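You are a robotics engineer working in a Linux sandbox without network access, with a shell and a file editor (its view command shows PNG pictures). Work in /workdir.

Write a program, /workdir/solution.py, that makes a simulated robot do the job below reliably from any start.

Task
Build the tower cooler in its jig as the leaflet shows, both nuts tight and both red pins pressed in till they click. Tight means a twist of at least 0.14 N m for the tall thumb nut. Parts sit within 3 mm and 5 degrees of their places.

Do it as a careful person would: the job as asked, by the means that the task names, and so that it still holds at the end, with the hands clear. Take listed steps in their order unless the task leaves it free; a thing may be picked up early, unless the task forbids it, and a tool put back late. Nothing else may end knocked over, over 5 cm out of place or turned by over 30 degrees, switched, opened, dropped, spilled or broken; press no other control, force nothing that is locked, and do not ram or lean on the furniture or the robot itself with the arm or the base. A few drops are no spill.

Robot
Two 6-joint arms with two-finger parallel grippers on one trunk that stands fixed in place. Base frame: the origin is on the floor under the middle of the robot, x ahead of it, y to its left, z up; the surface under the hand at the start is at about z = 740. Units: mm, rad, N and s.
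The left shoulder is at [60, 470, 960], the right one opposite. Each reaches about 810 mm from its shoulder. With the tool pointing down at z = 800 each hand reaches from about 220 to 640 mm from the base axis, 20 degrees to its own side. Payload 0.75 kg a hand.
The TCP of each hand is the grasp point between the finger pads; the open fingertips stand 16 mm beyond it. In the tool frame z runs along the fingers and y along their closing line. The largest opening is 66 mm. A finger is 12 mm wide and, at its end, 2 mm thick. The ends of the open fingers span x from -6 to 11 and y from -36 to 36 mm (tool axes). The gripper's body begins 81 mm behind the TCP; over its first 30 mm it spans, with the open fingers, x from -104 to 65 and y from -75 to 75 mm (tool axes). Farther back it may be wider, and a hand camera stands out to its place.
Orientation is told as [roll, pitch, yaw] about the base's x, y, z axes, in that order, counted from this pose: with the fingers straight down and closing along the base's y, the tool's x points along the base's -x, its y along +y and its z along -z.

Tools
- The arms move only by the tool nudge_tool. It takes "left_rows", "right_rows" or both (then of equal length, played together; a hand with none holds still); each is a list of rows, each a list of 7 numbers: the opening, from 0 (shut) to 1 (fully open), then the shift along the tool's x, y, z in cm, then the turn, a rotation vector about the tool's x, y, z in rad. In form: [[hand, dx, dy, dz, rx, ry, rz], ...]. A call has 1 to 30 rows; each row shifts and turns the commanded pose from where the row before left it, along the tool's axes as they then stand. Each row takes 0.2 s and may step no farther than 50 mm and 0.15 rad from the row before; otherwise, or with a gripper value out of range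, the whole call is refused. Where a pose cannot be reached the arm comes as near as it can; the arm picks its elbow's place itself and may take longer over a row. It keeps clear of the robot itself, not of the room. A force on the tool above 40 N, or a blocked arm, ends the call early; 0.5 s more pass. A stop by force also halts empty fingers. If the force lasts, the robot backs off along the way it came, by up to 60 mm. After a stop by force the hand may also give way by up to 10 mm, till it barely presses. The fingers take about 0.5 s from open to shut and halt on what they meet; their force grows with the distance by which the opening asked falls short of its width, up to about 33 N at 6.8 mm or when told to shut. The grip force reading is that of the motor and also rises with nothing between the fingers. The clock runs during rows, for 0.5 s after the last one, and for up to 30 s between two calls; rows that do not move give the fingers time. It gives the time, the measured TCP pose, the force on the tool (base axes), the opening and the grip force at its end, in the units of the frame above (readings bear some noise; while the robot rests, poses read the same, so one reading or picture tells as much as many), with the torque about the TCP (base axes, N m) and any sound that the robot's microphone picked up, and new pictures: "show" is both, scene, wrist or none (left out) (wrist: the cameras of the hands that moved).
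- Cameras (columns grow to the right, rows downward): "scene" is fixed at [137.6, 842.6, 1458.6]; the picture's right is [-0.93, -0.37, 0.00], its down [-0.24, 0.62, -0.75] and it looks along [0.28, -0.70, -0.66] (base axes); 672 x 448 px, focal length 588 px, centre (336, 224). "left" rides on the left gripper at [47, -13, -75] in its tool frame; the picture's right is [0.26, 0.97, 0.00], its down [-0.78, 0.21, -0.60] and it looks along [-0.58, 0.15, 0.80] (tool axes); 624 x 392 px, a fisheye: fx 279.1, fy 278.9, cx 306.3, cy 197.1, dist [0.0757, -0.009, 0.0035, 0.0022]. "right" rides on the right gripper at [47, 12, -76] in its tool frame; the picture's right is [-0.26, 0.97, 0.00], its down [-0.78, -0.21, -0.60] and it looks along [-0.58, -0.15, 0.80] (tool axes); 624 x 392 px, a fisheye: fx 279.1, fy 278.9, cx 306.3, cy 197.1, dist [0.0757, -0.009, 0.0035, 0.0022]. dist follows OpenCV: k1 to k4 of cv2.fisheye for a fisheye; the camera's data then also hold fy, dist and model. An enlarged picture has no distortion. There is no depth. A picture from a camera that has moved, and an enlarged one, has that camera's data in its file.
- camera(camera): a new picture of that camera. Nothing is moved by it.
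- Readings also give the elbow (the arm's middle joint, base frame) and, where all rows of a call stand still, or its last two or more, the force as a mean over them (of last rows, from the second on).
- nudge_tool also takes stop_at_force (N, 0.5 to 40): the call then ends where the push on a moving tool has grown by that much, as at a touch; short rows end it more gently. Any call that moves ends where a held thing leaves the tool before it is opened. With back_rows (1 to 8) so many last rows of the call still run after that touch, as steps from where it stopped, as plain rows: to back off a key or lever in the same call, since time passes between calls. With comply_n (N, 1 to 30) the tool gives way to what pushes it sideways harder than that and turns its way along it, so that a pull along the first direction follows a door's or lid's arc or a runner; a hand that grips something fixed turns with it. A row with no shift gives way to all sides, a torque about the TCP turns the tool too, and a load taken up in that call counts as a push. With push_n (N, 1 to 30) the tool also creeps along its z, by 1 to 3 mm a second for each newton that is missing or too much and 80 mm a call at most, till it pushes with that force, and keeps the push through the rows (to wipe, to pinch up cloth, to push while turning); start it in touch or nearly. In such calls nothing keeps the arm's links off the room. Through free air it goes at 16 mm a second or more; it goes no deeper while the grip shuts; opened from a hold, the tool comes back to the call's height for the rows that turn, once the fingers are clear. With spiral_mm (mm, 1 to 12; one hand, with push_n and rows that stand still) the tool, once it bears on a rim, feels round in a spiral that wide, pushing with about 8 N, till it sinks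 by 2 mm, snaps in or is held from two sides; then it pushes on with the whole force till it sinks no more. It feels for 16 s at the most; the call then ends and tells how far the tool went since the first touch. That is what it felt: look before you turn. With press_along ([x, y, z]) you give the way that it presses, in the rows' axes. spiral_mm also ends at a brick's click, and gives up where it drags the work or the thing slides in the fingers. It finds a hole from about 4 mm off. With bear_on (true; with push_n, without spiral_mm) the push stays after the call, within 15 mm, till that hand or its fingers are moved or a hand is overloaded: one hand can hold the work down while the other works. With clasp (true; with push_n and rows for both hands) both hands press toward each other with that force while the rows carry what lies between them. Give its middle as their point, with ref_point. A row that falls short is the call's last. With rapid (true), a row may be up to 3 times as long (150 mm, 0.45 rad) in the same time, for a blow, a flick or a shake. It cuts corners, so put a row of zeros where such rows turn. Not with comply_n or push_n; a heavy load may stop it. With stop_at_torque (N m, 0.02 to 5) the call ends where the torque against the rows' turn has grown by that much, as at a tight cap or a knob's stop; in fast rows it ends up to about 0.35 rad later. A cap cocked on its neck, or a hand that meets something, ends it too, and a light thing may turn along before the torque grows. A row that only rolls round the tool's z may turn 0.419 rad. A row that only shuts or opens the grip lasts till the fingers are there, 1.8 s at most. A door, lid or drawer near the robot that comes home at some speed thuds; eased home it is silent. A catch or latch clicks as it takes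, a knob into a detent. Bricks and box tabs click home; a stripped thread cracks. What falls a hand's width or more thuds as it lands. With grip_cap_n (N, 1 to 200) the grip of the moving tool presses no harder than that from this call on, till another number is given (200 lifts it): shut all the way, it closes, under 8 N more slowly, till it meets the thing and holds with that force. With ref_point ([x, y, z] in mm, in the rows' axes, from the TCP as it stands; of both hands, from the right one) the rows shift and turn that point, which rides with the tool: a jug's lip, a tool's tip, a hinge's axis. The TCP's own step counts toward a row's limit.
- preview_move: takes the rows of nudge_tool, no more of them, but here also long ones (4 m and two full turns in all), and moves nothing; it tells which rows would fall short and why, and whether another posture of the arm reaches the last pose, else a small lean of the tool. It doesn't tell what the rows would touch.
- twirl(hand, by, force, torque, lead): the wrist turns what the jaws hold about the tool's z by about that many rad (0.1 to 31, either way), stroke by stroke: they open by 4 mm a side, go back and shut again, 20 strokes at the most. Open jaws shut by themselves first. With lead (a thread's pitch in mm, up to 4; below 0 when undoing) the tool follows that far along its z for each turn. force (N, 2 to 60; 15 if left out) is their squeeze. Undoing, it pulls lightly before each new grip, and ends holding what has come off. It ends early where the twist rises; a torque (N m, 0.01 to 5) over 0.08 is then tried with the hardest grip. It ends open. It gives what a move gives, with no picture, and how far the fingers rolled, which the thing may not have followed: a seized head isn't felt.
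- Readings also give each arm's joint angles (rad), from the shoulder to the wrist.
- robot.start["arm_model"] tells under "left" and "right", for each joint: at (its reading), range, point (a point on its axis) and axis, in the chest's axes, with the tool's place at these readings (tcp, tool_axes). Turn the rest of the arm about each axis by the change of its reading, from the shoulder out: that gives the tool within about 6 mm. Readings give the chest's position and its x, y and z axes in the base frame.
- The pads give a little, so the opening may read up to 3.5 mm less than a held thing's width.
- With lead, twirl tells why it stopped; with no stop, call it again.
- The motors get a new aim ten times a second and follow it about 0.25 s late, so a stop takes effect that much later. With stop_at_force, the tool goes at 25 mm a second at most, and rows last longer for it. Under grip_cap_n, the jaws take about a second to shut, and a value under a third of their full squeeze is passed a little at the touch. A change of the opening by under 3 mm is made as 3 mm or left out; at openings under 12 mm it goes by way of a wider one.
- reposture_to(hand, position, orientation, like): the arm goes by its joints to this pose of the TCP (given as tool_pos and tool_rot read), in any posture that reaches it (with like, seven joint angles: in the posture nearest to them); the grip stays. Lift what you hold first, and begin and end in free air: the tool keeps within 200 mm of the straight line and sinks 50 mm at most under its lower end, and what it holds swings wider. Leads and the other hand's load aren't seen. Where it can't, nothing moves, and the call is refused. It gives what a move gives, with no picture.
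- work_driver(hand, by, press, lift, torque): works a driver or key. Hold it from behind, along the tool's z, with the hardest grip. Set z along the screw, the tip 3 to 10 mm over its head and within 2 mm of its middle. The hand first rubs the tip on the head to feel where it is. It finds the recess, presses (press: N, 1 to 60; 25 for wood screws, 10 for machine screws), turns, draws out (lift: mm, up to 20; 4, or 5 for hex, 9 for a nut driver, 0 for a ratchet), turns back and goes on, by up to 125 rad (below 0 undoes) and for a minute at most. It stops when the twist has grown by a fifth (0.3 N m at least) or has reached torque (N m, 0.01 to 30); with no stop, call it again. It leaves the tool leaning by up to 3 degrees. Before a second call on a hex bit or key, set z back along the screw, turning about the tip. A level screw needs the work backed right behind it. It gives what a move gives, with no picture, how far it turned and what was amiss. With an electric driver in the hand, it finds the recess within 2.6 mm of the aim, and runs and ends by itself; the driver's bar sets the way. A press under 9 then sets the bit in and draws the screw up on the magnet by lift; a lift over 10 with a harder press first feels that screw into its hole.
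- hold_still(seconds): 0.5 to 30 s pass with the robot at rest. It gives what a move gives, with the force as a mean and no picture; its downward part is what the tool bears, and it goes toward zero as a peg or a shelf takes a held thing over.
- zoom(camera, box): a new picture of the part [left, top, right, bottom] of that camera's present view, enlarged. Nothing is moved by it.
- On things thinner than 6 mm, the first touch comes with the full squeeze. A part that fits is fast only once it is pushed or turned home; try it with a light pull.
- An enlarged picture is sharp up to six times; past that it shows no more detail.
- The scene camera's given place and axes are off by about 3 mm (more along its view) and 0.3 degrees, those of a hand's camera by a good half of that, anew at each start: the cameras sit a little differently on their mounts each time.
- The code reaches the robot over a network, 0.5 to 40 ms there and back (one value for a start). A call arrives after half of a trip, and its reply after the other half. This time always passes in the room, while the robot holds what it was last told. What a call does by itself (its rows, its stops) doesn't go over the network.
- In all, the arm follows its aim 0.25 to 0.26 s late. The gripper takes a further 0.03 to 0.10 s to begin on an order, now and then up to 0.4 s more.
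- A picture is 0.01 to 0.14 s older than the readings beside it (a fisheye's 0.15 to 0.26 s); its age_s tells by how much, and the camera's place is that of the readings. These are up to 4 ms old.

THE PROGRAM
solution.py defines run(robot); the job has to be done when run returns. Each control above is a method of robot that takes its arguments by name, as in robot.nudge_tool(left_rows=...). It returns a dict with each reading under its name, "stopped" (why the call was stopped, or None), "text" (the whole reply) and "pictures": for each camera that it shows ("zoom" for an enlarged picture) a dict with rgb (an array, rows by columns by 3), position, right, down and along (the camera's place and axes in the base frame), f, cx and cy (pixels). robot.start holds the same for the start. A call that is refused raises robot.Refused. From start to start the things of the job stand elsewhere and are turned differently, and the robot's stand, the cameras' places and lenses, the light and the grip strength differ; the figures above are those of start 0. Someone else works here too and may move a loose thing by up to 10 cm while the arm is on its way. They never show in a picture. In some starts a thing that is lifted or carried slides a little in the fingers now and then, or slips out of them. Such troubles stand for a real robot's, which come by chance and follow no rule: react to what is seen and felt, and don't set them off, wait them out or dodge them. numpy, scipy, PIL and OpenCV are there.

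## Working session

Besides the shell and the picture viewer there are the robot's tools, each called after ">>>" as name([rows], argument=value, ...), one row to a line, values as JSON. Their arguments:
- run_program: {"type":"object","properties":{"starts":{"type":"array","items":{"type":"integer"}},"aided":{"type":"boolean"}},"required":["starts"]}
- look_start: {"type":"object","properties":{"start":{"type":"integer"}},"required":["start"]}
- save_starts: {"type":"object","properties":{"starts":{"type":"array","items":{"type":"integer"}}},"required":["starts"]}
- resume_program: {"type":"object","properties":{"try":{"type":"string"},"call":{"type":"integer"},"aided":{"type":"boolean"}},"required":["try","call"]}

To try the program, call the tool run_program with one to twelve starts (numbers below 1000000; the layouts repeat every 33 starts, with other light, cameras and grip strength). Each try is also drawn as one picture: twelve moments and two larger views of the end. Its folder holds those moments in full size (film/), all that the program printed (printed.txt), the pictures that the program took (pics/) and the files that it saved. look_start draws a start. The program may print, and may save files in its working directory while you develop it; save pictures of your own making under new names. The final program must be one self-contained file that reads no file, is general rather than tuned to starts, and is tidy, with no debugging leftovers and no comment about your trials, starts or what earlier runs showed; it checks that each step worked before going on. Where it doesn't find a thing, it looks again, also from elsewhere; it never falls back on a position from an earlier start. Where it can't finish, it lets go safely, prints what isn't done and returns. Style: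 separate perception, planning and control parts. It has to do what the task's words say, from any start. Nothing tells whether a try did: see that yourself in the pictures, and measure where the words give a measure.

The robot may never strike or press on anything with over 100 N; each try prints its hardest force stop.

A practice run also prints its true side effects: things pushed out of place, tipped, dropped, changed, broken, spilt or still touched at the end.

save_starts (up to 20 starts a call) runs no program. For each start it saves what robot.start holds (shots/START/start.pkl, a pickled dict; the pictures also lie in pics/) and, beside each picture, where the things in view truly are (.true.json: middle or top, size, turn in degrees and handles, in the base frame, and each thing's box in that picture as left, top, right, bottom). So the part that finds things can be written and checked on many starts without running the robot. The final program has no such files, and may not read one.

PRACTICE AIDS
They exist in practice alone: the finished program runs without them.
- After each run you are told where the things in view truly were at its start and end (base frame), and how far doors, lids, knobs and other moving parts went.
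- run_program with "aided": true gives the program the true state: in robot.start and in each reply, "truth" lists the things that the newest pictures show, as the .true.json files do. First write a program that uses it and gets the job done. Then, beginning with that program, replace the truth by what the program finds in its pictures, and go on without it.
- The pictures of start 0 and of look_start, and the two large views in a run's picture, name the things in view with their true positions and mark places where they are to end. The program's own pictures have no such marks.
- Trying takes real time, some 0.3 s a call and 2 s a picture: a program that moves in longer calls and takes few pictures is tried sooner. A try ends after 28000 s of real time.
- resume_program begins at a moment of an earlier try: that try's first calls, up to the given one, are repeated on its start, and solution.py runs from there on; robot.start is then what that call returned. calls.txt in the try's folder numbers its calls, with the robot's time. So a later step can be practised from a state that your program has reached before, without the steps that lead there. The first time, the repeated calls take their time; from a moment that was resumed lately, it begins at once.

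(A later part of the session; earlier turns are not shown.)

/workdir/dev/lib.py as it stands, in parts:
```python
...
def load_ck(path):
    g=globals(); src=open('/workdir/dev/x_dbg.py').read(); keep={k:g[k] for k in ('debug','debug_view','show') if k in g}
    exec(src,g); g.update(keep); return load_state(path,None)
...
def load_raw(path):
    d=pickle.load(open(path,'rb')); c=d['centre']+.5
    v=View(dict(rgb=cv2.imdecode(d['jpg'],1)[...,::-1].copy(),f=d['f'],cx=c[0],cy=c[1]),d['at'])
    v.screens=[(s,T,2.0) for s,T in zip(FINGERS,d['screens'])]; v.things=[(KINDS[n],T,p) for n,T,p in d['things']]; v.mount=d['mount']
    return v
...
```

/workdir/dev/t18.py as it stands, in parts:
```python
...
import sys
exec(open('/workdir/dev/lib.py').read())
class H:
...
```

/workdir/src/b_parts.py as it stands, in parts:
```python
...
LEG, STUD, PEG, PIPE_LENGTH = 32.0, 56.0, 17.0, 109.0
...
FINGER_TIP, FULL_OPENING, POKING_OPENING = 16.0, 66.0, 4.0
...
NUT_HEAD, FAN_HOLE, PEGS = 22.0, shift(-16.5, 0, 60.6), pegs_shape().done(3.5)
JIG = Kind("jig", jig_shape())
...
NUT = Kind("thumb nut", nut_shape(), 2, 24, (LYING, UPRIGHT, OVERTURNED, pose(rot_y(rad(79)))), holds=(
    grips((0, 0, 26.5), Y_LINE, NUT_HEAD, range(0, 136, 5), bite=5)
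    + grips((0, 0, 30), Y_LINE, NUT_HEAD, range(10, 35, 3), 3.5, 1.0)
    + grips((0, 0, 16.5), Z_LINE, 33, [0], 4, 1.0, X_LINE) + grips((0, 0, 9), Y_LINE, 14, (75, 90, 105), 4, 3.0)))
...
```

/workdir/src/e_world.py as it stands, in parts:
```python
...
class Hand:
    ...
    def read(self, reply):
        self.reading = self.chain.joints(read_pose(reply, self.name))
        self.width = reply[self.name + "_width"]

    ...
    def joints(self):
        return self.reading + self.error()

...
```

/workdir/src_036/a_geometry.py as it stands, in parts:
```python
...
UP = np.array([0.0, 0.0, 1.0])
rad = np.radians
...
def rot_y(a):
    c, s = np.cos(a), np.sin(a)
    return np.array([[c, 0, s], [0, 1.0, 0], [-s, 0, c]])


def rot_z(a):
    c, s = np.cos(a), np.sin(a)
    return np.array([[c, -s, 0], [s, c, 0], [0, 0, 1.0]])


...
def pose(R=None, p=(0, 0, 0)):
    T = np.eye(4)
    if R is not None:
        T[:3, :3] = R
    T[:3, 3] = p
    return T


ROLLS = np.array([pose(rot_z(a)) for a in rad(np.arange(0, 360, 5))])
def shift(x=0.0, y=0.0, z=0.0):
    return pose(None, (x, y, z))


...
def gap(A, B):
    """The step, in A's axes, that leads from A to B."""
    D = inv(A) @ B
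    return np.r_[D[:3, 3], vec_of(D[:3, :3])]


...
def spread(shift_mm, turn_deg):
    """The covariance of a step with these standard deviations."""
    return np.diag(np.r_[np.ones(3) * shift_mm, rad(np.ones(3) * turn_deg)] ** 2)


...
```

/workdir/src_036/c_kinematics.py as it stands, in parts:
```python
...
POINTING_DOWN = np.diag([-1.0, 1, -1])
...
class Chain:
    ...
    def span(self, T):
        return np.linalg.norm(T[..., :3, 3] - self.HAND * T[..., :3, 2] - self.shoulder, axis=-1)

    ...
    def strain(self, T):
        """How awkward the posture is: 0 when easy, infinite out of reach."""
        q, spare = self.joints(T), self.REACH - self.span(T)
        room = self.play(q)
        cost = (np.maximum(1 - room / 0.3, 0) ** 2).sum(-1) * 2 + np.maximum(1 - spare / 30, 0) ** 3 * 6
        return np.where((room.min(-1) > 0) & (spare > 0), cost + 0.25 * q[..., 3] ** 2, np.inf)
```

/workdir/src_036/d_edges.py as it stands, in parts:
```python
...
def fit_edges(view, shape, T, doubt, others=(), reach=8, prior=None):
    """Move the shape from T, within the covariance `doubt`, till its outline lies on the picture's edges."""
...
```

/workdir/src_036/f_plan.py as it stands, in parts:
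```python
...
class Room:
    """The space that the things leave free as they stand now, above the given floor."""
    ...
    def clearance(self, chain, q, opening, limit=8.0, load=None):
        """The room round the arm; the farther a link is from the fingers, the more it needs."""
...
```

```bash
cd /workdir; for r in 034_start82 035_start115 036_start148 038_start115 038_start181 038_start247; do echo == $r; sed -n '/CHECKPOINT 6/,/CHECKPOINT 7/p' runs/$r/log.txt | grep "nut height\|seated fit\|twists\|screw\|pick fit" | cut -c1-130; done
```

```text
== 034_start82
[313 475] pick fit thumb nut 0.56 404 [ 0.   4.1 -0.4 -2.6  0.  -0. ]
[330 508] pick fit thumb nut 0.55 390 [-0.3  1.1  1.8 -0.6 -0.1  0. ]
[349 539] pick fit thumb nut 0.43 355 [ 2.3 -1.1 -0.  -0.1  0.  -1.2]
[372 560] seated fit 0.67 185 [-0.  -0.1  5.1 -0.9 -0.8 -1.7]
[372 560] screw left 25.0 26.02219145472934
[374 568] pick fit thumb nut 0.53 169 [0.  0.1 0.6 0.6 0.3 0. ]
[426 637] twists 5.14 0.19 [ 0.07  0.3  -0.05  0.28]
[429 645] seated fit 0.74 183 [ 1.1 -0.9  3.6  1.6  2.   0.2]
[432 654] seated fit 0.71 177 [ 1.2 -1.1  2.7  1.6  2.  -0.4]
[432 654] nut height 2.6938617321904488
[432 654] screw left 25.0 26.011340402066473
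[434 660] pick fit thumb nut 0.53 166 [-0.4  0.8  1.3 -0.5  0.  -0.2]
[470 704] twists 2.1 0.19 [ 0.23  0.16  0.04  0.2   0.12 -0.12]
[473 711] seated fit 0.73 181 [ 0.8 -0.7  2.7  2.   1.7 -0.3]
[476 720] seated fit 0.72 182 [ 0.8 -0.9  1.9  1.1  1.6 -0.2]
[476 720] nut height 1.9439044369115805
== 035_start115
[343 517] pick fit thumb nut 0.4 389 [ 2.2  4.1  1.2  0.2 -7.6 -6.2]
[359 546] pick fit thumb nut 0.54 389 [-0.   0.2  1.  -0.7 -0.2  0. ]
[378 577] pick fit thumb nut 0.42 353 [ 1.4 -2.2 -0.  -0.   0.   1.5]
[400 596] seated fit 0.66 186 [ 0.4 -0.2  5.7  0.3  0.1 -0.2]
[400 596] screw left 25.0 25.928578459888275
[402 604] pick fit thumb nut 0.54 177 [-0.   0.2  0.5  1.3  0.1 -0.3]
[527 763] twists 3.76 0.22 [ 0.22  0.24 -0.03]
[530 771] seated fit 0.74 178 [ 0.6 -0.6  2.3  2.3  1.4  0.2]
[530 771] nut height 2.283816977632899
[530 771] screw left 25.0 25.922289779228752
[532 779] pick fit thumb nut 0.48 177 [-0.  -0.1  0.2 -0.8 -0.1 -1.2]
[712 1014] twists -1.65 0.24 [-0.    0.12 -0.06  0.15  0.09 -0.09  0.06  0.01 -0.03 -0.09  0.09 -0.2   0.11 -0.1  -0.08  0.06  0.0
[715 1021] seated fit 0.73 157 [-0.2 -0.  -0.5  2.7  1.6 -0.2]
[715 1021] nut height -0.4546658223537321
== 036_start148
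[373 563] pick fit thumb nut 0.55 396 [ 0.   4.1 -0.7  1.4 -0.1 -0. ]
[390 594] pick fit thumb nut 0.6 389 [-0.   0.1  1.3 -0.3 -0.   0. ]
[409 625] pick fit thumb nut 0.42 355 [ 1.1 -2.2 -0.  -0.   0.   0.1]
[434 647] seated fit 0.66 194 [ 0.5 -0.1  5.4  0.6 -0.3  1.2]
[434 647] screw left 25.0 26.102903226497222
[436 655] pick fit thumb nut 0.57 148 [-0.1 -0.2  1.  -0.3  0.5 -0.6]
[502 739] twists 5.09 0.15 [0.19 0.05 0.08 0.02 0.27 0.04 0.15 0.23]
[505 746] seated fit 0.73 178 [ 0.8 -1.   3.5  2.   1.4  0.6]
[508 755] seated fit 0.72 177 [ 0.8 -1.4  2.6  1.9  1.7  0.8]
[508 755] nut height 2.6483132379649454
[508 755] screw left 25.0 26.085701011559465
[510 762] pick fit thumb nut 0.61 169 [-0.2  0.8  1.2  0.2 -0.4 -0.3]
[534 787] twists 2.44 0.15 [0.22 0.28 0.07]
[537 795] seated fit 0.74 180 [ 0.7 -0.8  3.   2.1  1.6 -0.7]
[540 803] seated fit 0.71 179 [ 0.7 -1.1  2.1  2.   1.7  0.7]
[540 803] nut height 2.1258957721969978
== 038_start115
[316 469] pick fit thumb nut 0.52 408 [ 0.   4.8 -0.3 -1.9  0.  -0. ]
[333 504] pick fit thumb nut 0.55 389 [-0.   0.2  1.3 -0.4 -0.   0. ]
[352 536] pick fit thumb nut 0.41 354 [ 1.3 -1.8 -0.  -0.   0.   1.5]
[375 555] seated fit 0.66 190 [ 0.8 -0.1  5.6  0.1 -0.8 -0.4]
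[375 555] screw left 25.0 26.046854295705767 595.2046353839008
[377 564] pick fit thumb nut 0.53 160 [-0.1  0.1  0.1  0.4  0.6 -0.3]
[414 616] twists 5.77 0.15 [ 0.26  0.15  0.06  0.21 -0.06]
[419 620] seated fit 0.61 131 [ 0.9 -0.3  7.4  0.9  1.4 -0.9]
[419 620] screw left 25.0 26.06253016114858 595.3705420620678
[421 623] pick fit thumb nut 0.25 160 [0. 0. 0. 0. 0. 0.]
[436 637] twists 5.77 0.15 [ 0.26  0.15  0.06  0.21 -0.06]
[439 645] seated fit 0.75 176 [ 1.  -1.   3.8  2.3  1.8 -0.2]
[442 654] seated fit 0.71 177 [ 1.  -1.4  2.9  1.5  1.4  0.4]
[442 654] nut height 2.8564591051410524
[442 654] screw left 25.0 26.04128714084817 595.3447080769022
[444 660] pick fit thumb nut 0.56 171 [-0.3  1.1  1.7 -0.2  0.1 -0.1]
[496 723] twists 1.97 0.15 [ 0.12  0.19  0.02  0.17  0.15  0.09  0.09  0.17 -0.    0.16  0.26]
[499 730] seated fit 0.7 180 [ 0.7 -1.   3.4  2.3  1.5  0. ]
[502 739] seated fit 0.71 179 [ 0.8 -1.4  2.6  1.2  1.2  0.1]
[502 739] nut height 2.5662539807491136
[502 739] screw left 25.0 26.034666765932798 595.5126114056466
[504 746] pick fit thumb nut 0.54 172 [-0.2  0.8  1.3 -0.2  0.2  0.3]
[537 783] twists 2.09 0.15 [0.08 0.09 0.09 0.32 0.21 0.1 ]
[540 790] seated fit 0.75 181 [ 0.9 -0.7  2.8  2.3  1.6  0.3]
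[543 799] seated fit 0.75 179 [ 0.9 -1.2  2.2  1.1  1.1 -0.3]
[543 799] nut height 2.153230035921176
== 038_start181
[324 480] pick fit thumb nut 0.54 396 [ 0.   4.2 -0.6  0.1 -0.2 -0. ]
[341 517] pick fit thumb nut 0.56 393 [ 0.3 -0.9  1.7 -0.5 -0.1  0. ]
[357 548] pick fit thumb nut 0.57 385 [-0.  -1.   2.3  1.3 -0.5 -2. ]
[376 579] pick fit thumb nut 0.43 349 [ 0.3 -0.7 -0.  -0.1  0.1  0.5]
[413 610] seated fit 0.65 184 [-0.2  0.1  5.  -0.4 -0.3 -0.1]
[413 610] screw left 25.0 26.01254619153883 594.2779917549518
[415 617] pick fit thumb nut 0.47 163 [-0.   0.1  1.   0.7  0.3 -0.4]
[441 649] twists 6.03 0.15 [0.55 0.11 0.04 0.27]
[446 653] seated fit 0.57 132 [ 0.5 -0.3  5.8  1.2  1.4  0.1]
[446 653] screw left 25.0 26.015749994020624 594.3537173304237
[448 656] pick fit thumb nut 0.62 152 [ 0.2 -0.1 -0.8  0.1  0.2 -0.2]
[463 671] twists 6.03 0.15 [0.55 0.11 0.04 0.27]
[466 678] seated fit 0.73 181 [ 0.7 -1.2  4.   2.7  0.8 -0.1]
[469 687] seated fit 0.71 179 [ 0.6 -1.5  2.7  2.8  1.3 -0.1]
[469 687] nut height 2.6798394141802895
[469 687] screw left 25.0 26.00749728940241 594.5225112406071
[471 694] pick fit thumb nut 0.61 149 [ 0.1  1.1  1.7 -0.3 -0.3  0.4]
[503 731] twists 2.21 0.15 [ 0.2   0.15 -0.02  0.18  0.16  0.03  0.31]
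[506 738] seated fit 0.74 184 [ 0.6 -1.2  3.8  2.6  0.9 -0.1]
[509 747] seated fit 0.71 179 [ 0.6 -1.5  2.6  2.8  1.   0.6]
[509 747] nut height 2.584076359822596
[509 747] screw left 25.0 25.992588928861796 594.5347978453741
[511 754] pick fit thumb nut 0.54 157 [ 0.1  1.   1.5 -0.1 -0.  -0. ]
[560 812] twists 1.88 0.15 [ 0.24  0.18 -0.01  0.23]
[563 820] seated fit 0.72 184 [ 0.6 -1.1  3.3  2.6  0.6  0.1]
[566 829] seated fit 0.7 180 [ 0.5 -1.5  2.2  2.2  1.2 -0.2]
[566 829] nut height 2.215363965882002
== 038_start247
[374 555] pick fit thumb nut 0.53 394 [-0.   5.1  1.4 -1.1  0.1  0. ]
[390 590] pick fit thumb nut 0.57 392 [ 0.1 -0.4  1.3 -1.5 -0.4  0. ]
[409 622] pick fit thumb nut 0.44 355 [ 0.2 -1.1 -0.  -0.1 -0.   0.6]
[434 643] seated fit 0.62 189 [-0.2  0.   5.1 -0.5 -0.8 -0.9]
[434 643] screw left 25.0 26.07737418710182 594.9336991512259
[436 651] pick fit thumb nut 0.53 150 [-0.2  0.2  1.   0.5  0.8 -0.1]
[452 671] twists 6.12 0.15 [0.57 0.51]
[455 678] seated fit 0.76 179 [ 1.  -1.   4.   2.1  1.8  0.4]
[458 687] seated fit 0.74 178 [ 0.8 -1.2  2.8  2.7  2.3  1.1]
[458 687] nut height 2.7671727785558637
[458 687] screw left 25.0 26.044277593943978 594.7368520476372
[460 694] pick fit thumb nut 0.57 149 [-0.4  1.3  1.9 -0.3 -0.1 -0.5]
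[492 730] twists 2.35 0.15 [ 0.11  0.14  0.    0.14  0.41 -0.05  0.24]
[495 738] seated fit 0.75 181 [ 0.9 -1.   4.   2.5  1.6 -0.8]
[498 747] seated fit 0.71 181 [ 0.9 -1.3  2.7  2.2  1.9 -0.1]
[498 747] nut height 2.7304727469743213
[498 747] screw left 25.0 26.03934912247106 594.819893790019
[500 753] pick fit thumb nut 0.6 172 [-0.3  1.   1.6 -0.7 -0.1  0.5]
[543 805] twists 2.11 0.15 [0.18 0.2  0.06 0.23 0.14 0.11 0.22]
[546 812] seated fit 0.73 182 [ 1.  -1.   3.7  2.4  1.6  0.6]
[549 821] seated fit 0.7 180 [ 1.  -1.3  2.7  1.8  1.2 -0.3]
[549 821] nut height 2.6509147070807444
```

```bash
cd /workdir; cat src/e_y_tower.py; grep -h "nut height" runs/03[4568]*/log.txt | awk '{printf "%.1f ", $5}'
```

```text
# =====================================================================================
# Perception: the tower so far, and the part in the hand
# =====================================================================================

class Tower:
    """The jig and the parts that have been put into it, by their seats."""

    def __init__(self, world):
        self.world, self.jig, self.parts = world, world.all(JIG)[0], {}

    def enter(self, seat, thing, target):
        """Note that the thing has been let go at this twin of the seat's pose."""
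        self.parts[seat], thing.home, thing.thread = thing, seat.home @ inv(seat.T) @ target, None
        self.settle(seat, seat.travel)

    def settle(self, seat, height=0.0):
        """Take the seat's part to be in its place, but for the play that it has there."""
        thing = self.parts[seat]
        play = PIPE_IN_SLOT if thing.kind is PIPE else spread((0.5, 0.5, 0.2), (0.3, 0.3, 0.6))
        self.world.put(thing, shift(z=height) @ thing.home, play, self.jig)

    def see(self, view, apart=None):
        """Fit the jig together with all that is built in it."""
        whole, parts = Shape().add(JIG.shape, pose()), [thing for thing in self.parts.values() if thing is not apart]
        for thing in parts:
            whole.add(thing.shape, thing.T)
        _fit = self.world.observe(view, self.jig, 0.3, shape=whole.done(1000), apart=parts)
        debug("jig fit", round(_fit.score, 2), _fit.samples, self.jig.T[:3, 3])

    def bias(self, view, seat):
        """How far the parts that guide into the seat stand off their places, at its mouth."""
        shifts = []
        for guide in (thing for thing in self.parts.values() if thing.kind is seat.guide):
            play = spread(0.1, (0.1, 0.4, 0.2)) if guide.kind is PIPE else spread((0.3, 0.3, 0), (0, 0, 0.2))
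            self.world.loosen(guide, play)
            _fit = self.world.observe(view, guide, 0.5)
            shifts.append(carry(guide.T @ inv(guide.home), seat.mouth) - seat.mouth)
            debug("  guide", round(_fit.score, 2), _fit.samples, shifts[-1])
        return np.clip(np.mean(shifts or [np.zeros(3)], axis=0), -1.5, 1.5) * (1, 1, 0)

    def locate(self, view, seat, expected):
        """Fit the seat's part at the expected height, or wherever it shows better; gives whether it is seen."""
        world, thing = self.world, self.parts[seat]

        def place(height):
            doubt = spread((0.8, 0.8, 1.2), 2.0) if height == expected else spread((1.5, 1.5, 2), 4)
            return world.put(thing, shift(z=height) @ thing.home, doubt, self.jig)

        def merit(height):
            fit = world.match(view, place(height))
            aside = norm(gap(self.jig.T @ thing.home, view.at @ fit.T)[:2])
            return fit.score * (aside < 6) + (height == expected) * (0.2 if thing.kind is PIPE else 0.06)

        self.see(view, thing)
        place(max([expected, *np.arange(0.01, seat.travel + seat.entry + 3, 3)], key=merit))
        fit = world.observe(view, thing, 0.42)
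        debug("seated fit", round(fit.score, 2), fit.samples, show(gap(thing.home, thing.T)))
        debug_view(world, view, "seated")
        return fit.score >= 0.42 and self.height(seat) > -4.5

    def height(self, seat):
        """How high the seat's part is over its home."""
        return gap(self.parts[seat].home, self.parts[seat].T)[2]

    def in_line(self, seat):
        """Whether the seat's part stands upright in its guides, at whatever height."""
        off = gap(self.parts[seat].home, self.parts[seat].T)
        return norm(off[:2]) < 2.8 and norm(off[3:5]) < rad(7)

    def sits(self, seat, height=0.0):
        """Whether the seat's part is at this height over its home."""
        thing = self.parts[seat]
        off = gap(shift(z=height) @ thing.home, thing.T)
        highest = 0.8 if thing.kind is FAN else 2.5
        return norm(off[:2]) < 2.5 and -3.5 < off[2] < highest and norm(off[3:]) < rad(4)


def play_in_grip(thing, shift_mm, turn_deg):
    """The covariance of a held part from its play about the pads, told in the tool's axes."""
    axes = adjoint(inv(thing.T) @ shift(z=FINGER_TIP - 5))
    return axes @ spread(np.array(shift_mm), np.array(turn_deg)) @ axes.T


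def see_load(world, view, thing):
    """Fit the held part, which may have slid, swung or rolled in the fingers."""
    world.loosen(thing, play_in_grip(thing, (0.7, 0.1, 0.7), (0.4, 1.5, 0.4)))
    before = thing.T  # dev
    changes = [inv(thing.T) @ turn_about((0, 0, FINGER_TIP - 5), (0, swing, roll)) @ thing.T
               for swing in range(-24, 25, 6) for roll in ((0, -6, 6) if thing.kind is PIPE else (0,))]
    fit = world.match_widely(view, thing, play_in_grip(thing, (3, 0.3, 3), (1.5, 9, 4)), changes, 0.7)
    if fit.score > 0.3:
        world.accept(view, thing, fit)
    debug("load fit", round(fit.score, 2), fit.samples, show(gap(inv(before), inv(thing.T))))


def match_lying(world, view, thing):
    """Fit a part on the table, which may have been nudged, and may lie tipped or on the edge of something."""
    world.loosen(thing, on_table(thing.T, 2.5, 6 if thing.kind.round else 2.5, 0))
    tilts = [turn_about(thing.shape.middle, 10 * rot_z(side)[:, 0] @ thing.T[:3, :3])
             for side in rad(np.arange(0, 360, 45))]
    on_end = thing.kind.round and abs(thing.T[2, 2]) > 0.99
    return world.match_widely(view, thing, about_middle(thing.shape, 2, 7), tilts, 0.0 if on_end else 0.55)
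-0.0 -0.3 -0.1 -0.3 -1.0 -0.4 -1.0 -0.4 0.1 -0.2 -0.6 -0.1 -0.1 -0.6 0.2 0.4 0.0 -0.3 -0.5 -0.0 2.7 1.9 -0.0 -0.2 -0.4 -0.7 -0.3 0.0 0.1 -0.1 -0.9 0.0 -0.4 -0.9 -0.2 0.2 -0.2 -1.1 -0.4 2.3 -0.5 -0.8 -0.6 -0.7 -0.3 0.1 -0.3 -0.2 0.0 -0.4 -0.5 -0.3 0.1 0.4 0.4 -0.3 -0.7 -1.0 -0.4 -0.0 -0.1 -0.7 -0.2 -0.0 0.2 -0.5 -0.8 -0.3 0.1 2.6 2.1 -0.4 -0.5 -0.2 -0.3 -0.4 2.9 2.6 2.2 -0.4 0.3 -0.4 -0.4 0.4 -0.7 0.1 2.7 2.6 2.2 -0.4 -0.5 2.8 2.7 2.7 
```

```bash
cd /workdir; cat dev/lib.py | head -60; grep -n "^ROLLS" src/*.py; cat > /tmp/d3.py <<'EOF'
exec(open('/workdir/dev/lib.py').read())
job=load_ck('/workdir/runs/038_start181/ck_06.pkl')
world=job.world; jig=job.tower.jig; seat=job.to_do[0]; foot=(jig.T@seat.home)[:3,3]; print(foot)
room=Room(world,[],spare=0); hand=world.hands[0]; ch=hand.chain
res=[]
for height in (29.5,31):
  for reach in (580,587,593,597):
    for side in rad(np.arange(0,360,4)):
        axes=np.array([pose(rot_z(side)@rot_y(l)@POINTING_DOWN,foot+height*UP) for l in rad(np.arange(50))])@shift(z=4-FINGER_TIP)
        w=np.flatnonzero(ch.span(axes)<reach)
        if not len(w): continue
        tools=axes[w[0]]@ROLLS; q=ch.joints(tools)
        ok=np.isfinite(ch.strain(tools))&(np.abs(tools[:,2,1])<np.sin(rad(14)))
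        c=np.array([room.clearance(ch,qq,NUT_HEAD+5,6) if o else -9 for o,qq in zip(ok,q)])
        for n in (4,6):
            m=np.array([c[np.arange(i,i+n)%72].min() for i in range(72)])
            for half in (0,1):
                idx=[i for i in range(72) if (tools[(i+n//2)%72][2,0]>0)==half]
                i=max(idx,key=lambda i:m[i])
                res.append((n,half,height,reach,round(m[i],1),round(np.degrees(side)),w[0],np.degrees(np.arcsin(tools[[i,(i+n-1)%72],2,1])).round(),np.degrees(q[i,5]).round()))
import itertools
for key,g in itertools.groupby(sorted(res,key=lambda r:r[:4]),key=lambda r:r[:4]):
    g=sorted(g,key=lambda r:-r[4]); print(key,[r[4:] for r in g[:2]])
EOF
time python3 /tmp/d3.py 2>&1 | sed 's/np.float64//g; s/np.int64//g; s/array//g'
```

```text
import glob, os, pickle, sys, time
os.environ['OPENBLAS_NUM_THREADS']='1'
for _f in sorted(glob.glob(os.environ.get('SRC','/workdir/src')+'/*.py')): exec(compile(open(_f).read(),_f,'exec'))
np.set_printoptions(precision=2,suppress=True,linewidth=200)
def mont(ims,n,fn,scale=1):
    H=max(i.shape[0] for i in ims); W=max(i.shape[1] for i in ims)
    ims=[np.pad(i,((0,H-i.shape[0]),(0,W-i.shape[1]),(0,0))) for i in ims]
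    while len(ims)%n: ims.append(ims[0]*0)
    m=np.vstack([np.hstack(ims[i:i+n]) for i in range(0,len(ims),n)])
    if scale!=1: m=cv2.resize(m,None,fx=scale,fy=scale,interpolation=cv2.INTER_AREA if scale<1 else cv2.INTER_CUBIC)
    cv2.imwrite(fn,m[...,::-1])
def gam(im,g=0.6): return (255*(im/255.)**g).astype('u1')
def campose(p): 
    R=np.array([p['right'],p['down'],p['along']]).T; u,_,v=np.linalg.svd(R); return pose(u@v,p['position'])
def draw(im,view,shape,T,others=(),col=(255,0,255),k=1):
    P,uv,n=edge_samples(view,shape,T,others,count=1500,pitch=4/k)
    for u in (uv+.5)*k-.5:
        x,y=int(round(u[0])),int(round(u[1])); im[y,x]=col
    return im
def load5(s): return pickle.load(open(f'/workdir/runs/005_start{s}/data.pkl','rb'))
DEBUG=[0]
def debug(*a):
    if DEBUG[0]: print(*a)
def mkview(world,rec):
    tag,h,reading,width,pic=rec[:5]
    hand=[x for x in world.hands if x.name==h][0]
    v=View(pic,None); v.hand,v.reading=hand,reading
    v.screens=[(shape,inv(hand.mount.T)@T,2.0) for shape,T in fingers_at(width)]
    world.aim_view(v); return v
def overlay(world,v,things=None):
    im=gam(v.rgb,.7).copy()
    for t in things or world.things:
        if isinstance(t.parent,Hand) and t.parent is not v.hand: continue
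        T=world.expect(v,t)[0]
        try: draw(im,v,t.shape,T,world.in_front(v,t.shape,T,(t,)))
        except Exception as e: pass
    return im
def load_ck(path):
    g=globals(); src=open('/workdir/dev/x_dbg.py').read(); keep={k:g[k] for k in ('debug','debug_view','show') if k in g}
    exec(src,g); g.update(keep); return load_state(path,None)
def plot(panels,n=3,fn='/workdir/v/m.png',W=430,H=300):
    """panels: (title,[(xs,ys,colour[,line])...][,xlim,ylim])"""
    ims=[]; C=dict(r=(220,0,0),g=(0,150,0),b=(0,0,230),k=(0,0,0),m=(200,0,200),o=(255,140,0),c=(0,170,170))
    for p in panels:
        im=np.full((H,W,3),255,'u1'); X=np.concatenate([np.asarray(s[0],float) for s in p[1]]); Y=np.concatenate([np.asarray(s[1],float) for s in p[1]])
        xl=p[2] if len(p)>2 and p[2] else (X.min(),X.max()+1e-9); yl=p[3] if len(p)>3 and p[3] else (Y.min(),Y.max()+1e-9)
        f=lambda x,y:(int(40+(x-xl[0])/(xl[1]-xl[0])*(W-50)),int(H-22-(y-yl[0])/(yl[1]-yl[0])*(H-42)))
        for lim,hor in((xl,0),(yl,1)):
            st=10**np.floor(np.log10((lim[1]-lim[0])/3)); st*=5 if (lim[1]-lim[0])/st>20 else 2 if (lim[1]-lim[0])/st>9 else 1
            for v in np.arange(np.ceil(lim[0]/st)*st,lim[1],st):
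                a,b=(f(xl[0],v),f(xl[1],v)) if hor else (f(v,yl[0]),f(v,yl[1])); cv2.line(im,a,b,(225,225,225))
                cv2.putText(im,'%g'%round(v,6),(2,a[1]+4) if hor else (a[0]-10,H-6),0,.38,(0,0,0))
        for s in p[1]:
            pts=[f(x,y) for x,y in zip(s[0],s[1]) if np.isfinite(x+y)]
            for q in pts: cv2.circle(im,q,1 if len(pts)>150 else 2,C[s[2]],-1)
            if len(s)>3: cv2.polylines(im,[np.array(pts)],False,C[s[2]])
        cv2.putText(im,p[0],(50,14),0,.5,(0,0,0)); ims.append(im)
    mont(ims,n,fn)
KINDS={k.name:k for k in FIXTURES+PARTS}
def load_raw(path):
src/a_geometry.py:59:ROLLS = np.array([pose(rot_z(a)) for a in rad(np.arange(0, 360, 5))])
[564.31   5.79 766.98]
(4, 0, 29.5, 580) [((-2.0), 140, (30), ([-2.,  5.]), (9.0)), ((-2.1), 128, (31), ([-10.,  -3.]), (4.0))]
(4, 0, 29.5, 587) [((-0.2), 124, (29), ([-10.,  -2.]), (-0.0)), ((-0.4), 136, (28), ([-2.,  5.]), (3.0))]
(4, 0, 29.5, 593) [((1.0), 124, (27), ([-9., -2.]), (1.0)), ((0.5), 120, (28), ([-11.,  -5.]), (0.0))]
(4, 0, 29.5, 597) [((1.2), 124, (26), ([-9., -2.]), (2.0)), ((0.8), 132, (25), ([-2.,  4.]), (-2.0))]
(4, 0, 31, 580) [((-1.3), 128, (31), ([-10.,  -3.]), (5.0)), ((-1.5), 136, (30), ([-5.,  2.]), (8.0))]
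(4, 0, 31, 587) [((0.5), 124, (29), ([-10.,  -2.]), (-0.0)), ((0.1), 120, (30), ([-12.,  -5.]), (-2.0))]
(4, 0, 31, 593) [((1.6), 124, (27), ([-9., -2.]), (1.0)), ((0.5), 120, (28), ([-11.,  -5.]), (0.0))]
(4, 0, 31, 597) [((1.5), 124, (26), ([-9., -2.]), (2.0)), ((1.4), 132, (26), ([-2.,  4.]), (-2.0))]
(4, 1, 29.5, 580) [((-0.7), 140, (30), ([12.,  5.]), (-151.0)), ((-0.7), 148, (31), ([10.,  3.]), (-142.0))]
(4, 1, 29.5, 587) [((-0.1), 152, (29), ([ 5., -2.]), (-148.0)), ((-0.2), 136, (28), ([14.,  7.]), (-152.0))]
(4, 1, 29.5, 593) [((0.1), 148, (27), ([9., 2.]), (-145.0)), ((0.1), 152, (28), ([ 5., -2.]), (-149.0))]
(4, 1, 29.5, 597) [((0.6), 136, (25), ([12.,  6.]), (-152.0)), ((0.6), 152, (26), ([ 4., -2.]), (-150.0))]
(4, 1, 31, 580) [((0.6), 140, (30), ([12.,  5.]), (-151.0)), ((0.5), 144, (31), ([13.,  5.]), (-144.0))]
(4, 1, 31, 587) [((1.1), 136, (28), ([14.,  7.]), (-152.0)), ((1.1), 152, (30), ([ 5., -2.]), (-147.0))]
(4, 1, 31, 593) [((1.5), 148, (27), ([7., 0.]), (-150.0)), ((1.5), 152, (28), ([ 2., -5.]), (-154.0))]
(4, 1, 31, 597) [((2.0), 136, (25), ([12.,  6.]), (-152.0)), ((2.0), 152, (26), ([ 2., -4.]), (-155.0))]
(6, 0, 29.5, 580) [((-2.2), 128, (31), ([-13.,  -0.]), (9.0)), ((-3.2), 136, (30), ([-7.,  5.]), (13.0))]
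(6, 0, 29.5, 587) [((-2.0), 132, (28), ([-7.,  5.]), (7.0)), ((-2.2), 128, (29), ([-10.,   2.]), (6.0))]
(6, 0, 29.5, 593) [((-1.4), 124, (27), ([-11.,  -0.]), (6.0)), ((-1.5), 120, (28), ([-14.,  -2.]), (5.0))]
(6, 0, 29.5, 597) [((-1.3), 140, (25), ([ 2., 12.]), (-1.0)), ((-1.4), 128, (26), ([-7.,  4.]), (2.0))]
(6, 0, 31, 580) [((-2.5), 128, (31), ([-13.,  -0.]), (10.0)), ((-2.5), 140, (30), ([-5.,  7.]), (14.0))]
(6, 0, 31, 587) [((-1.9), 124, (29), ([-12.,  -0.]), (5.0)), ((-1.9), 144, (29), ([-0., 12.]), (10.0))]
(6, 0, 31, 593) [((-1.2), 140, (27), ([-0., 11.]), (4.0)), ((-1.5), 124, (27), ([-11.,  -0.]), (6.0))]
(6, 0, 31, 597) [((-0.9), 140, (25), ([ 2., 12.]), (-1.0)), ((-1.2), 132, (26), ([-4.,  7.]), (3.0))]
(6, 1, 29.5, 580) [((-0.7), 148, (31), ([10., -3.]), (-142.0)), ((-0.8), 144, (31), ([13.,  0.]), (-144.0))]
(6, 1, 29.5, 587) [((-0.3), 140, (28), ([14.,  2.]), (-146.0)), ((-0.3), 148, (29), ([10., -2.]), (-144.0))]
(6, 1, 29.5, 593) [((0.1), 148, (27), ([ 9., -2.]), (-145.0)), ((-0.0), 144, (27), ([11.,  0.]), (-145.0))]
(6, 1, 29.5, 597) [((0.5), 140, (25), ([12.,  2.]), (-146.0)), ((0.4), 148, (26), ([ 9., -2.]), (-145.0))]
(6, 1, 31, 580) [((0.4), 144, (31), ([13.,  0.]), (-144.0)), ((0.2), 148, (31), ([10., -3.]), (-143.0))]
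(6, 1, 31, 587) [((1.0), 140, (28), ([14.,  2.]), (-146.0)), ((0.8), 144, (29), ([12.,  0.]), (-145.0))]
(6, 1, 31, 593) [((1.3), 140, (27), ([13.,  2.]), (-146.0)), ((0.9), 144, (27), ([11.,  0.]), (-145.0))]
(6, 1, 31, 597) [((1.9), 140, (25), ([12.,  2.]), (-146.0)), ((1.1), 144, (26), ([11.,  0.]), (-146.0))]
real	0m4.962s
user	0m4.645s
sys	0m0.128s
```

```bash
cd /workdir; sed -n '/^def load_raw/,$p' dev/lib.py; cat > /tmp/d4.py <<'EOF'
exec(open('/workdir/dev/lib.py').read())
import re
for f in sorted(glob.glob('/workdir/runs/03[568]_start*/log.txt')):
    d=os.path.dirname(f); out=[]; step_=0
    for l in open(f):
        if 'CHECKPOINT' in l: step_=int(l.split()[3])
        if 'nut height' in l:
            call=int(l[1:].split()[0]); g=glob.glob(d+'/raw/%04d_seated*.pkl'%call)
            if not g: continue
            v=load_raw(g[0]); J=[T for k,T,p in v.things if k is JIG][0]
            home=shift(-STUD if step_==5 else STUD,0,27)
            others=[(k.shape,T,-.3) for k,T,p in v.things if k is not NUT]
            fits=[fit_edges(v,NUT.shape,J@shift(z=h)@home,spread((.3,.3,1),.4),others,6) for h in np.arange(0,8,1.5)]
            b=max(fits,key=lambda f:f.score); off=gap(J@home,b.T)
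            out.append('%d: old %.1f new %.1f (%.1f %.1f) s%.2f [%s]'%(step_,float(l.split()[-1]),off[2],off[0],off[1],b.score,' '.join('%.0f'%(100*f.score) for f in fits)))
    print(os.path.basename(d),' | '.join(out))
EOF
time python3 /tmp/d4.py
```

```text
def load_raw(path):
    d=pickle.load(open(path,'rb')); c=d['centre']+.5
    v=View(dict(rgb=cv2.imdecode(d['jpg'],1)[...,::-1].copy(),f=d['f'],cx=c[0],cy=c[1]),d['at'])
    v.screens=[(s,T,2.0) for s,T in zip(FINGERS,d['screens'])]; v.things=[(KINDS[n],T,p) for n,T,p in d['things']]; v.mount=d['mount']
    return v
def load_drop(path):
    job=load_ck(path); views=[]
    for d in job.views:
        c=d['centre']+.5
        v=View(dict(rgb=cv2.imdecode(d['jpg'],1)[...,::-1].copy(),f=d['f'],cx=c[0],cy=c[1]),None)
        v.screens=[(s,T,2.0) for s,T in zip(FINGERS,d['screens'])]; v.reading=d['reading']; v.truth=d['truth']
        v.hand=[h for h in job.world.hands if h.name==d['hand']][0]; job.world.aim_view(v); views.append(v)
    return job,views,KINDS[job.lost[0]],job.lost[1]
def drops(): return sorted(glob.glob('/workdir/runs/027_start*/drop_*.pkl'),key=lambda p:(int(p.split('start')[1].split('/')[0]),p))
def tag_of(p): return p.split('start')[1].replace('/drop_0','.').replace('.pkl','')
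TNAME={'grooved base':'base','u-shaped heat pipe':'heat pipe','clamp bridge':'bridge','copper fin pack':'copper pack','aluminium fin pack':'aluminium pack','top cover':'cover','clip-on fan':'fan','tall thumb nut':'thumb nut'}
def truth_of(job,views,kind):
    """truth entries (gauge-corrected) of the kind that no known thing explains"""
    seen={}
    for v in views:
        for t in v.truth or []: seen[(t['name'],tuple(t['centre']))]=t
    T=list(seen.values()); ds=[]
    for t in T:
        same=[x for x in job.world.things if x.kind.name==TNAME.get(t['name'],t['name'])]
        t['near']=min([x.middle()-t['centre'] for x in same],key=norm,default=np.ones(3)*999)
        if norm(t['near'])<18: ds.append(t['near'])
    off=np.median(ds,axis=0) if ds else np.zeros(3)
    for t in T: t['p']=np.array(t['centre'])+off; t['kind']=TNAME.get(t['name'],t['name']); t['miss']=norm(t['near']-off)
    return T
035_start100 5: old -0.4 new 0.0 (0.4 0.2) s0.72 [72 71 63 36 34 36] | 6: old -0.7 new -0.6 (0.2 -0.5) s0.61 [61 58 58 41 32 35]
035_start102 5: old -0.3 new 0.1 (0.5 -0.1) s0.56 [56 55 54 42 41 26] | 6: old 0.0 new 0.3 (0.0 -0.5) s0.63 [63 63 62 29 28 26]
035_start105 5: old 0.1 new 0.3 (0.3 0.5) s0.64 [64 64 51 38 32 32] | 6: old -0.1 new 0.2 (-0.1 -0.5) s0.66 [66 66 65 32 31 32]
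035_start106 5: old -0.9 new -1.2 (0.3 -0.1) s0.66 [66 63 55 46 37 35] | 6: old 0.0 new 0.5 (-0.1 -0.4) s0.71 [70 71 68 34 33 32]
035_start111 5: old -0.4 new 0.0 (0.4 0.4) s0.57 [55 57 52 44 31 31] | 6: old -0.9 new -1.2 (0.0 0.4) s0.63 [63 60 59 47 30 29]
035_start112 5: old -0.2 new 0.3 (0.4 0.6) s0.63 [63 63 47 45 30 27] | 6: old 0.2 new 0.5 (-0.1 -0.5) s0.68 [68 68 67 31 31 27]
035_start113 5: old -0.2 new 0.2 (-0.1 1.0) s0.66 [66 64 62 52 41 34] | 6: old -1.1 new -1.1 (0.1 0.3) s0.64 [64 64 63 40 34 33]
035_start115 5: old -0.4 new 0.3 (0.3 0.9) s0.65 [65 65 52 34 32 31] | 6: old 2.3 new 3.3 (0.2 -0.3) s0.70 [33 70 70 69 68 35] | 6: old -0.5 new -0.1 (-0.2 -0.3) s0.70 [68 70 55 34 31 32]
035_start118 5: old -0.8 new -1.3 (-0.0 -0.2) s0.69 [69 66 55 32 33 31] | 6: old -0.6 new -0.5 (0.2 0.3) s0.64 [64 63 63 30 28 29]
035_start140 5: old -0.7 new -0.2 (-0.2 -0.3) s0.62 [62 62 49 30 29 29] | 6: old -0.3 new 0.2 (-0.4 -0.3) s0.62 [62 61 59 47 44 34]
035_start206 5: old 0.1 new 0.8 (-0.1 0.9) s0.67 [67 66 65 52 46 30] | 6: old -0.3 new -0.3 (0.2 0.0) s0.69 [68 69 52 34 33 29]
035_start99 5: old -0.2 new 1.7 (-0.0 0.3) s0.64 [63 64 64 56 50 37] | 6: old 0.0 new 0.6 (0.1 -0.4) s0.67 [66 67 66 42 34 33]
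036_start100 5: old -0.4 new 0.1 (0.4 0.8) s0.70 [70 69 54 41 39 32] | 6: old -0.5 new -0.1 (0.3 -0.7) s0.64 [62 64 62 40 32 34]
036_start102 5: old -0.3 new 0.5 (0.4 0.4) s0.62 [61 62 61 49 42 30] | 6: old 0.1 new 0.6 (0.0 -0.5) s0.60 [60 60 58 30 29 27]
036_start105 5: old 0.4 new 0.9 (0.2 0.3) s0.69 [69 69 67 53 36 35] | 6: old 0.4 new 0.9 (0.0 -0.7) s0.61 [60 61 60 54 34 31]
036_start115 5: old -0.3 new 0.4 (0.3 0.2) s0.66 [66 65 55 41 38 35]
036_start133 5: old -0.7 new 0.3 (0.0 1.0) s0.59 [59 59 57 46 44 33] | 6: old -1.0 new -0.6 (0.0 0.1) s0.58 [58 56 53 48 37 35]
036_start135 5: old -0.4 new -0.5 (0.3 -0.3) s0.63 [63 62 62 47 28 31] | 6: old -0.0 new 0.4 (0.0 -0.3) s0.72 [72 71 71 37 36 30]
036_start137 5: old -0.1 new 0.2 (0.3 0.6) s0.66 [66 65 64 35 34 31] | 6: old -0.7 new -0.4 (0.0 0.3) s0.66 [66 65 64 31 29 29]
036_start138 5: old -0.2 new 0.1 (0.4 0.4) s0.68 [68 67 51 48 28 32] | 6: old -0.0 new 0.5 (-0.1 -0.5) s0.69 [68 69 67 40 30 31]
036_start142 5: old 0.2 new 0.5 (-0.2 0.6) s0.61 [61 60 59 33 31 28] | 6: old -0.5 new -0.0 (0.0 0.3) s0.65 [63 65 65 30 28 28]
036_start145 5: old -0.8 new 0.4 (0.2 -0.1) s0.60 [57 60 60 41 30 30] | 6: old -0.3 new 0.0 (-0.1 -0.3) s0.73 [73 73 73 32 32 32]
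036_start148 5: old 0.1 new 0.1 (0.3 0.7) s0.71 [71 71 51 39 36 31] | 6: old 2.6 new 5.0 (0.0 -0.4) s0.63 [33 34 63 62 63 62] | 6: old 2.1 new 4.1 (0.1 -0.4) s0.66 [32 65 66 66 65 64]
036_start99 5: old -0.4 new 0.1 (0.4 0.5) s0.68 [68 67 58 35 35 32] | 6: old -0.5 new 0.1 (0.3 -0.5) s0.62 [60 62 62 47 33 33]
038_start100 5: old -0.2 new 1.1 (-0.2 0.7) s0.62 [62 62 60 50 47 35] | 6: old -0.3 new -0.4 (0.1 0.2) s0.69 [69 69 51 31 29 27]
038_start115 5: old -0.4 new 0.1 (0.4 0.7) s0.68 [68 67 53 36 38 34] | 6: old 2.9 new 5.0 (0.2 -0.5) s0.64 [29 30 63 64 64 64] | 6: old 2.6 new 4.7 (-0.0 -0.4) s0.65 [30 63 65 63 65 63] | 6: old 2.2 new 3.5 (0.2 -0.7) s0.68 [32 66 68 65 66 64]
038_start140 5: old -0.4 new -0.7 (-0.1 -0.1) s0.63 [63 63 48 31 29 27] | 6: old 0.3 new 0.4 (-0.3 -0.0) s0.57 [57 57 47 43 36 34]
038_start150 5: old -0.4 new 0.1 (0.4 0.4) s0.65 [65 65 52 44 36 35] | 6: old -0.4 new -0.2 (0.3 -0.5) s0.65 [64 65 63 46 32 29]
038_start151 5: old 0.4 new 0.6 (-0.1 0.4) s0.71 [70 71 70 46 36 32] | 6: old -0.7 new 0.3 (-0.1 -0.0) s0.69 [67 67 69 46 33 34]
038_start181 5: old 0.1 new 0.2 (0.3 0.4) s0.68 [68 68 51 39 38 35] | 6: old 2.7 new 4.9 (0.2 -0.5) s0.63 [28 32 63 63 63 63] | 6: old 2.6 new 4.9 (0.2 -0.4) s0.63 [29 33 62 63 62 62] | 6: old 2.2 new 4.0 (0.1 -0.7) s0.64 [33 63 64 63 62 62]
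038_start214 5: old -0.4 new 0.1 (0.3 0.5) s0.69 [69 69 54 40 37 34]
038_start247 5: old -0.5 new 0.1 (0.3 0.4) s0.71 [71 70 55 37 37 36] | 6: old 2.8 new 5.2 (0.1 -0.5) s0.70 [32 32 69 70 69 68] | 6: old 2.7 new 5.3 (0.2 -0.3) s0.67 [33 33 65 67 67 66] | 6: old 2.7 new 4.7 (0.2 -0.5) s0.68 [31 50 68 68 67 65]
real	0m6.507s
user	0m6.098s
sys	0m0.232s
```

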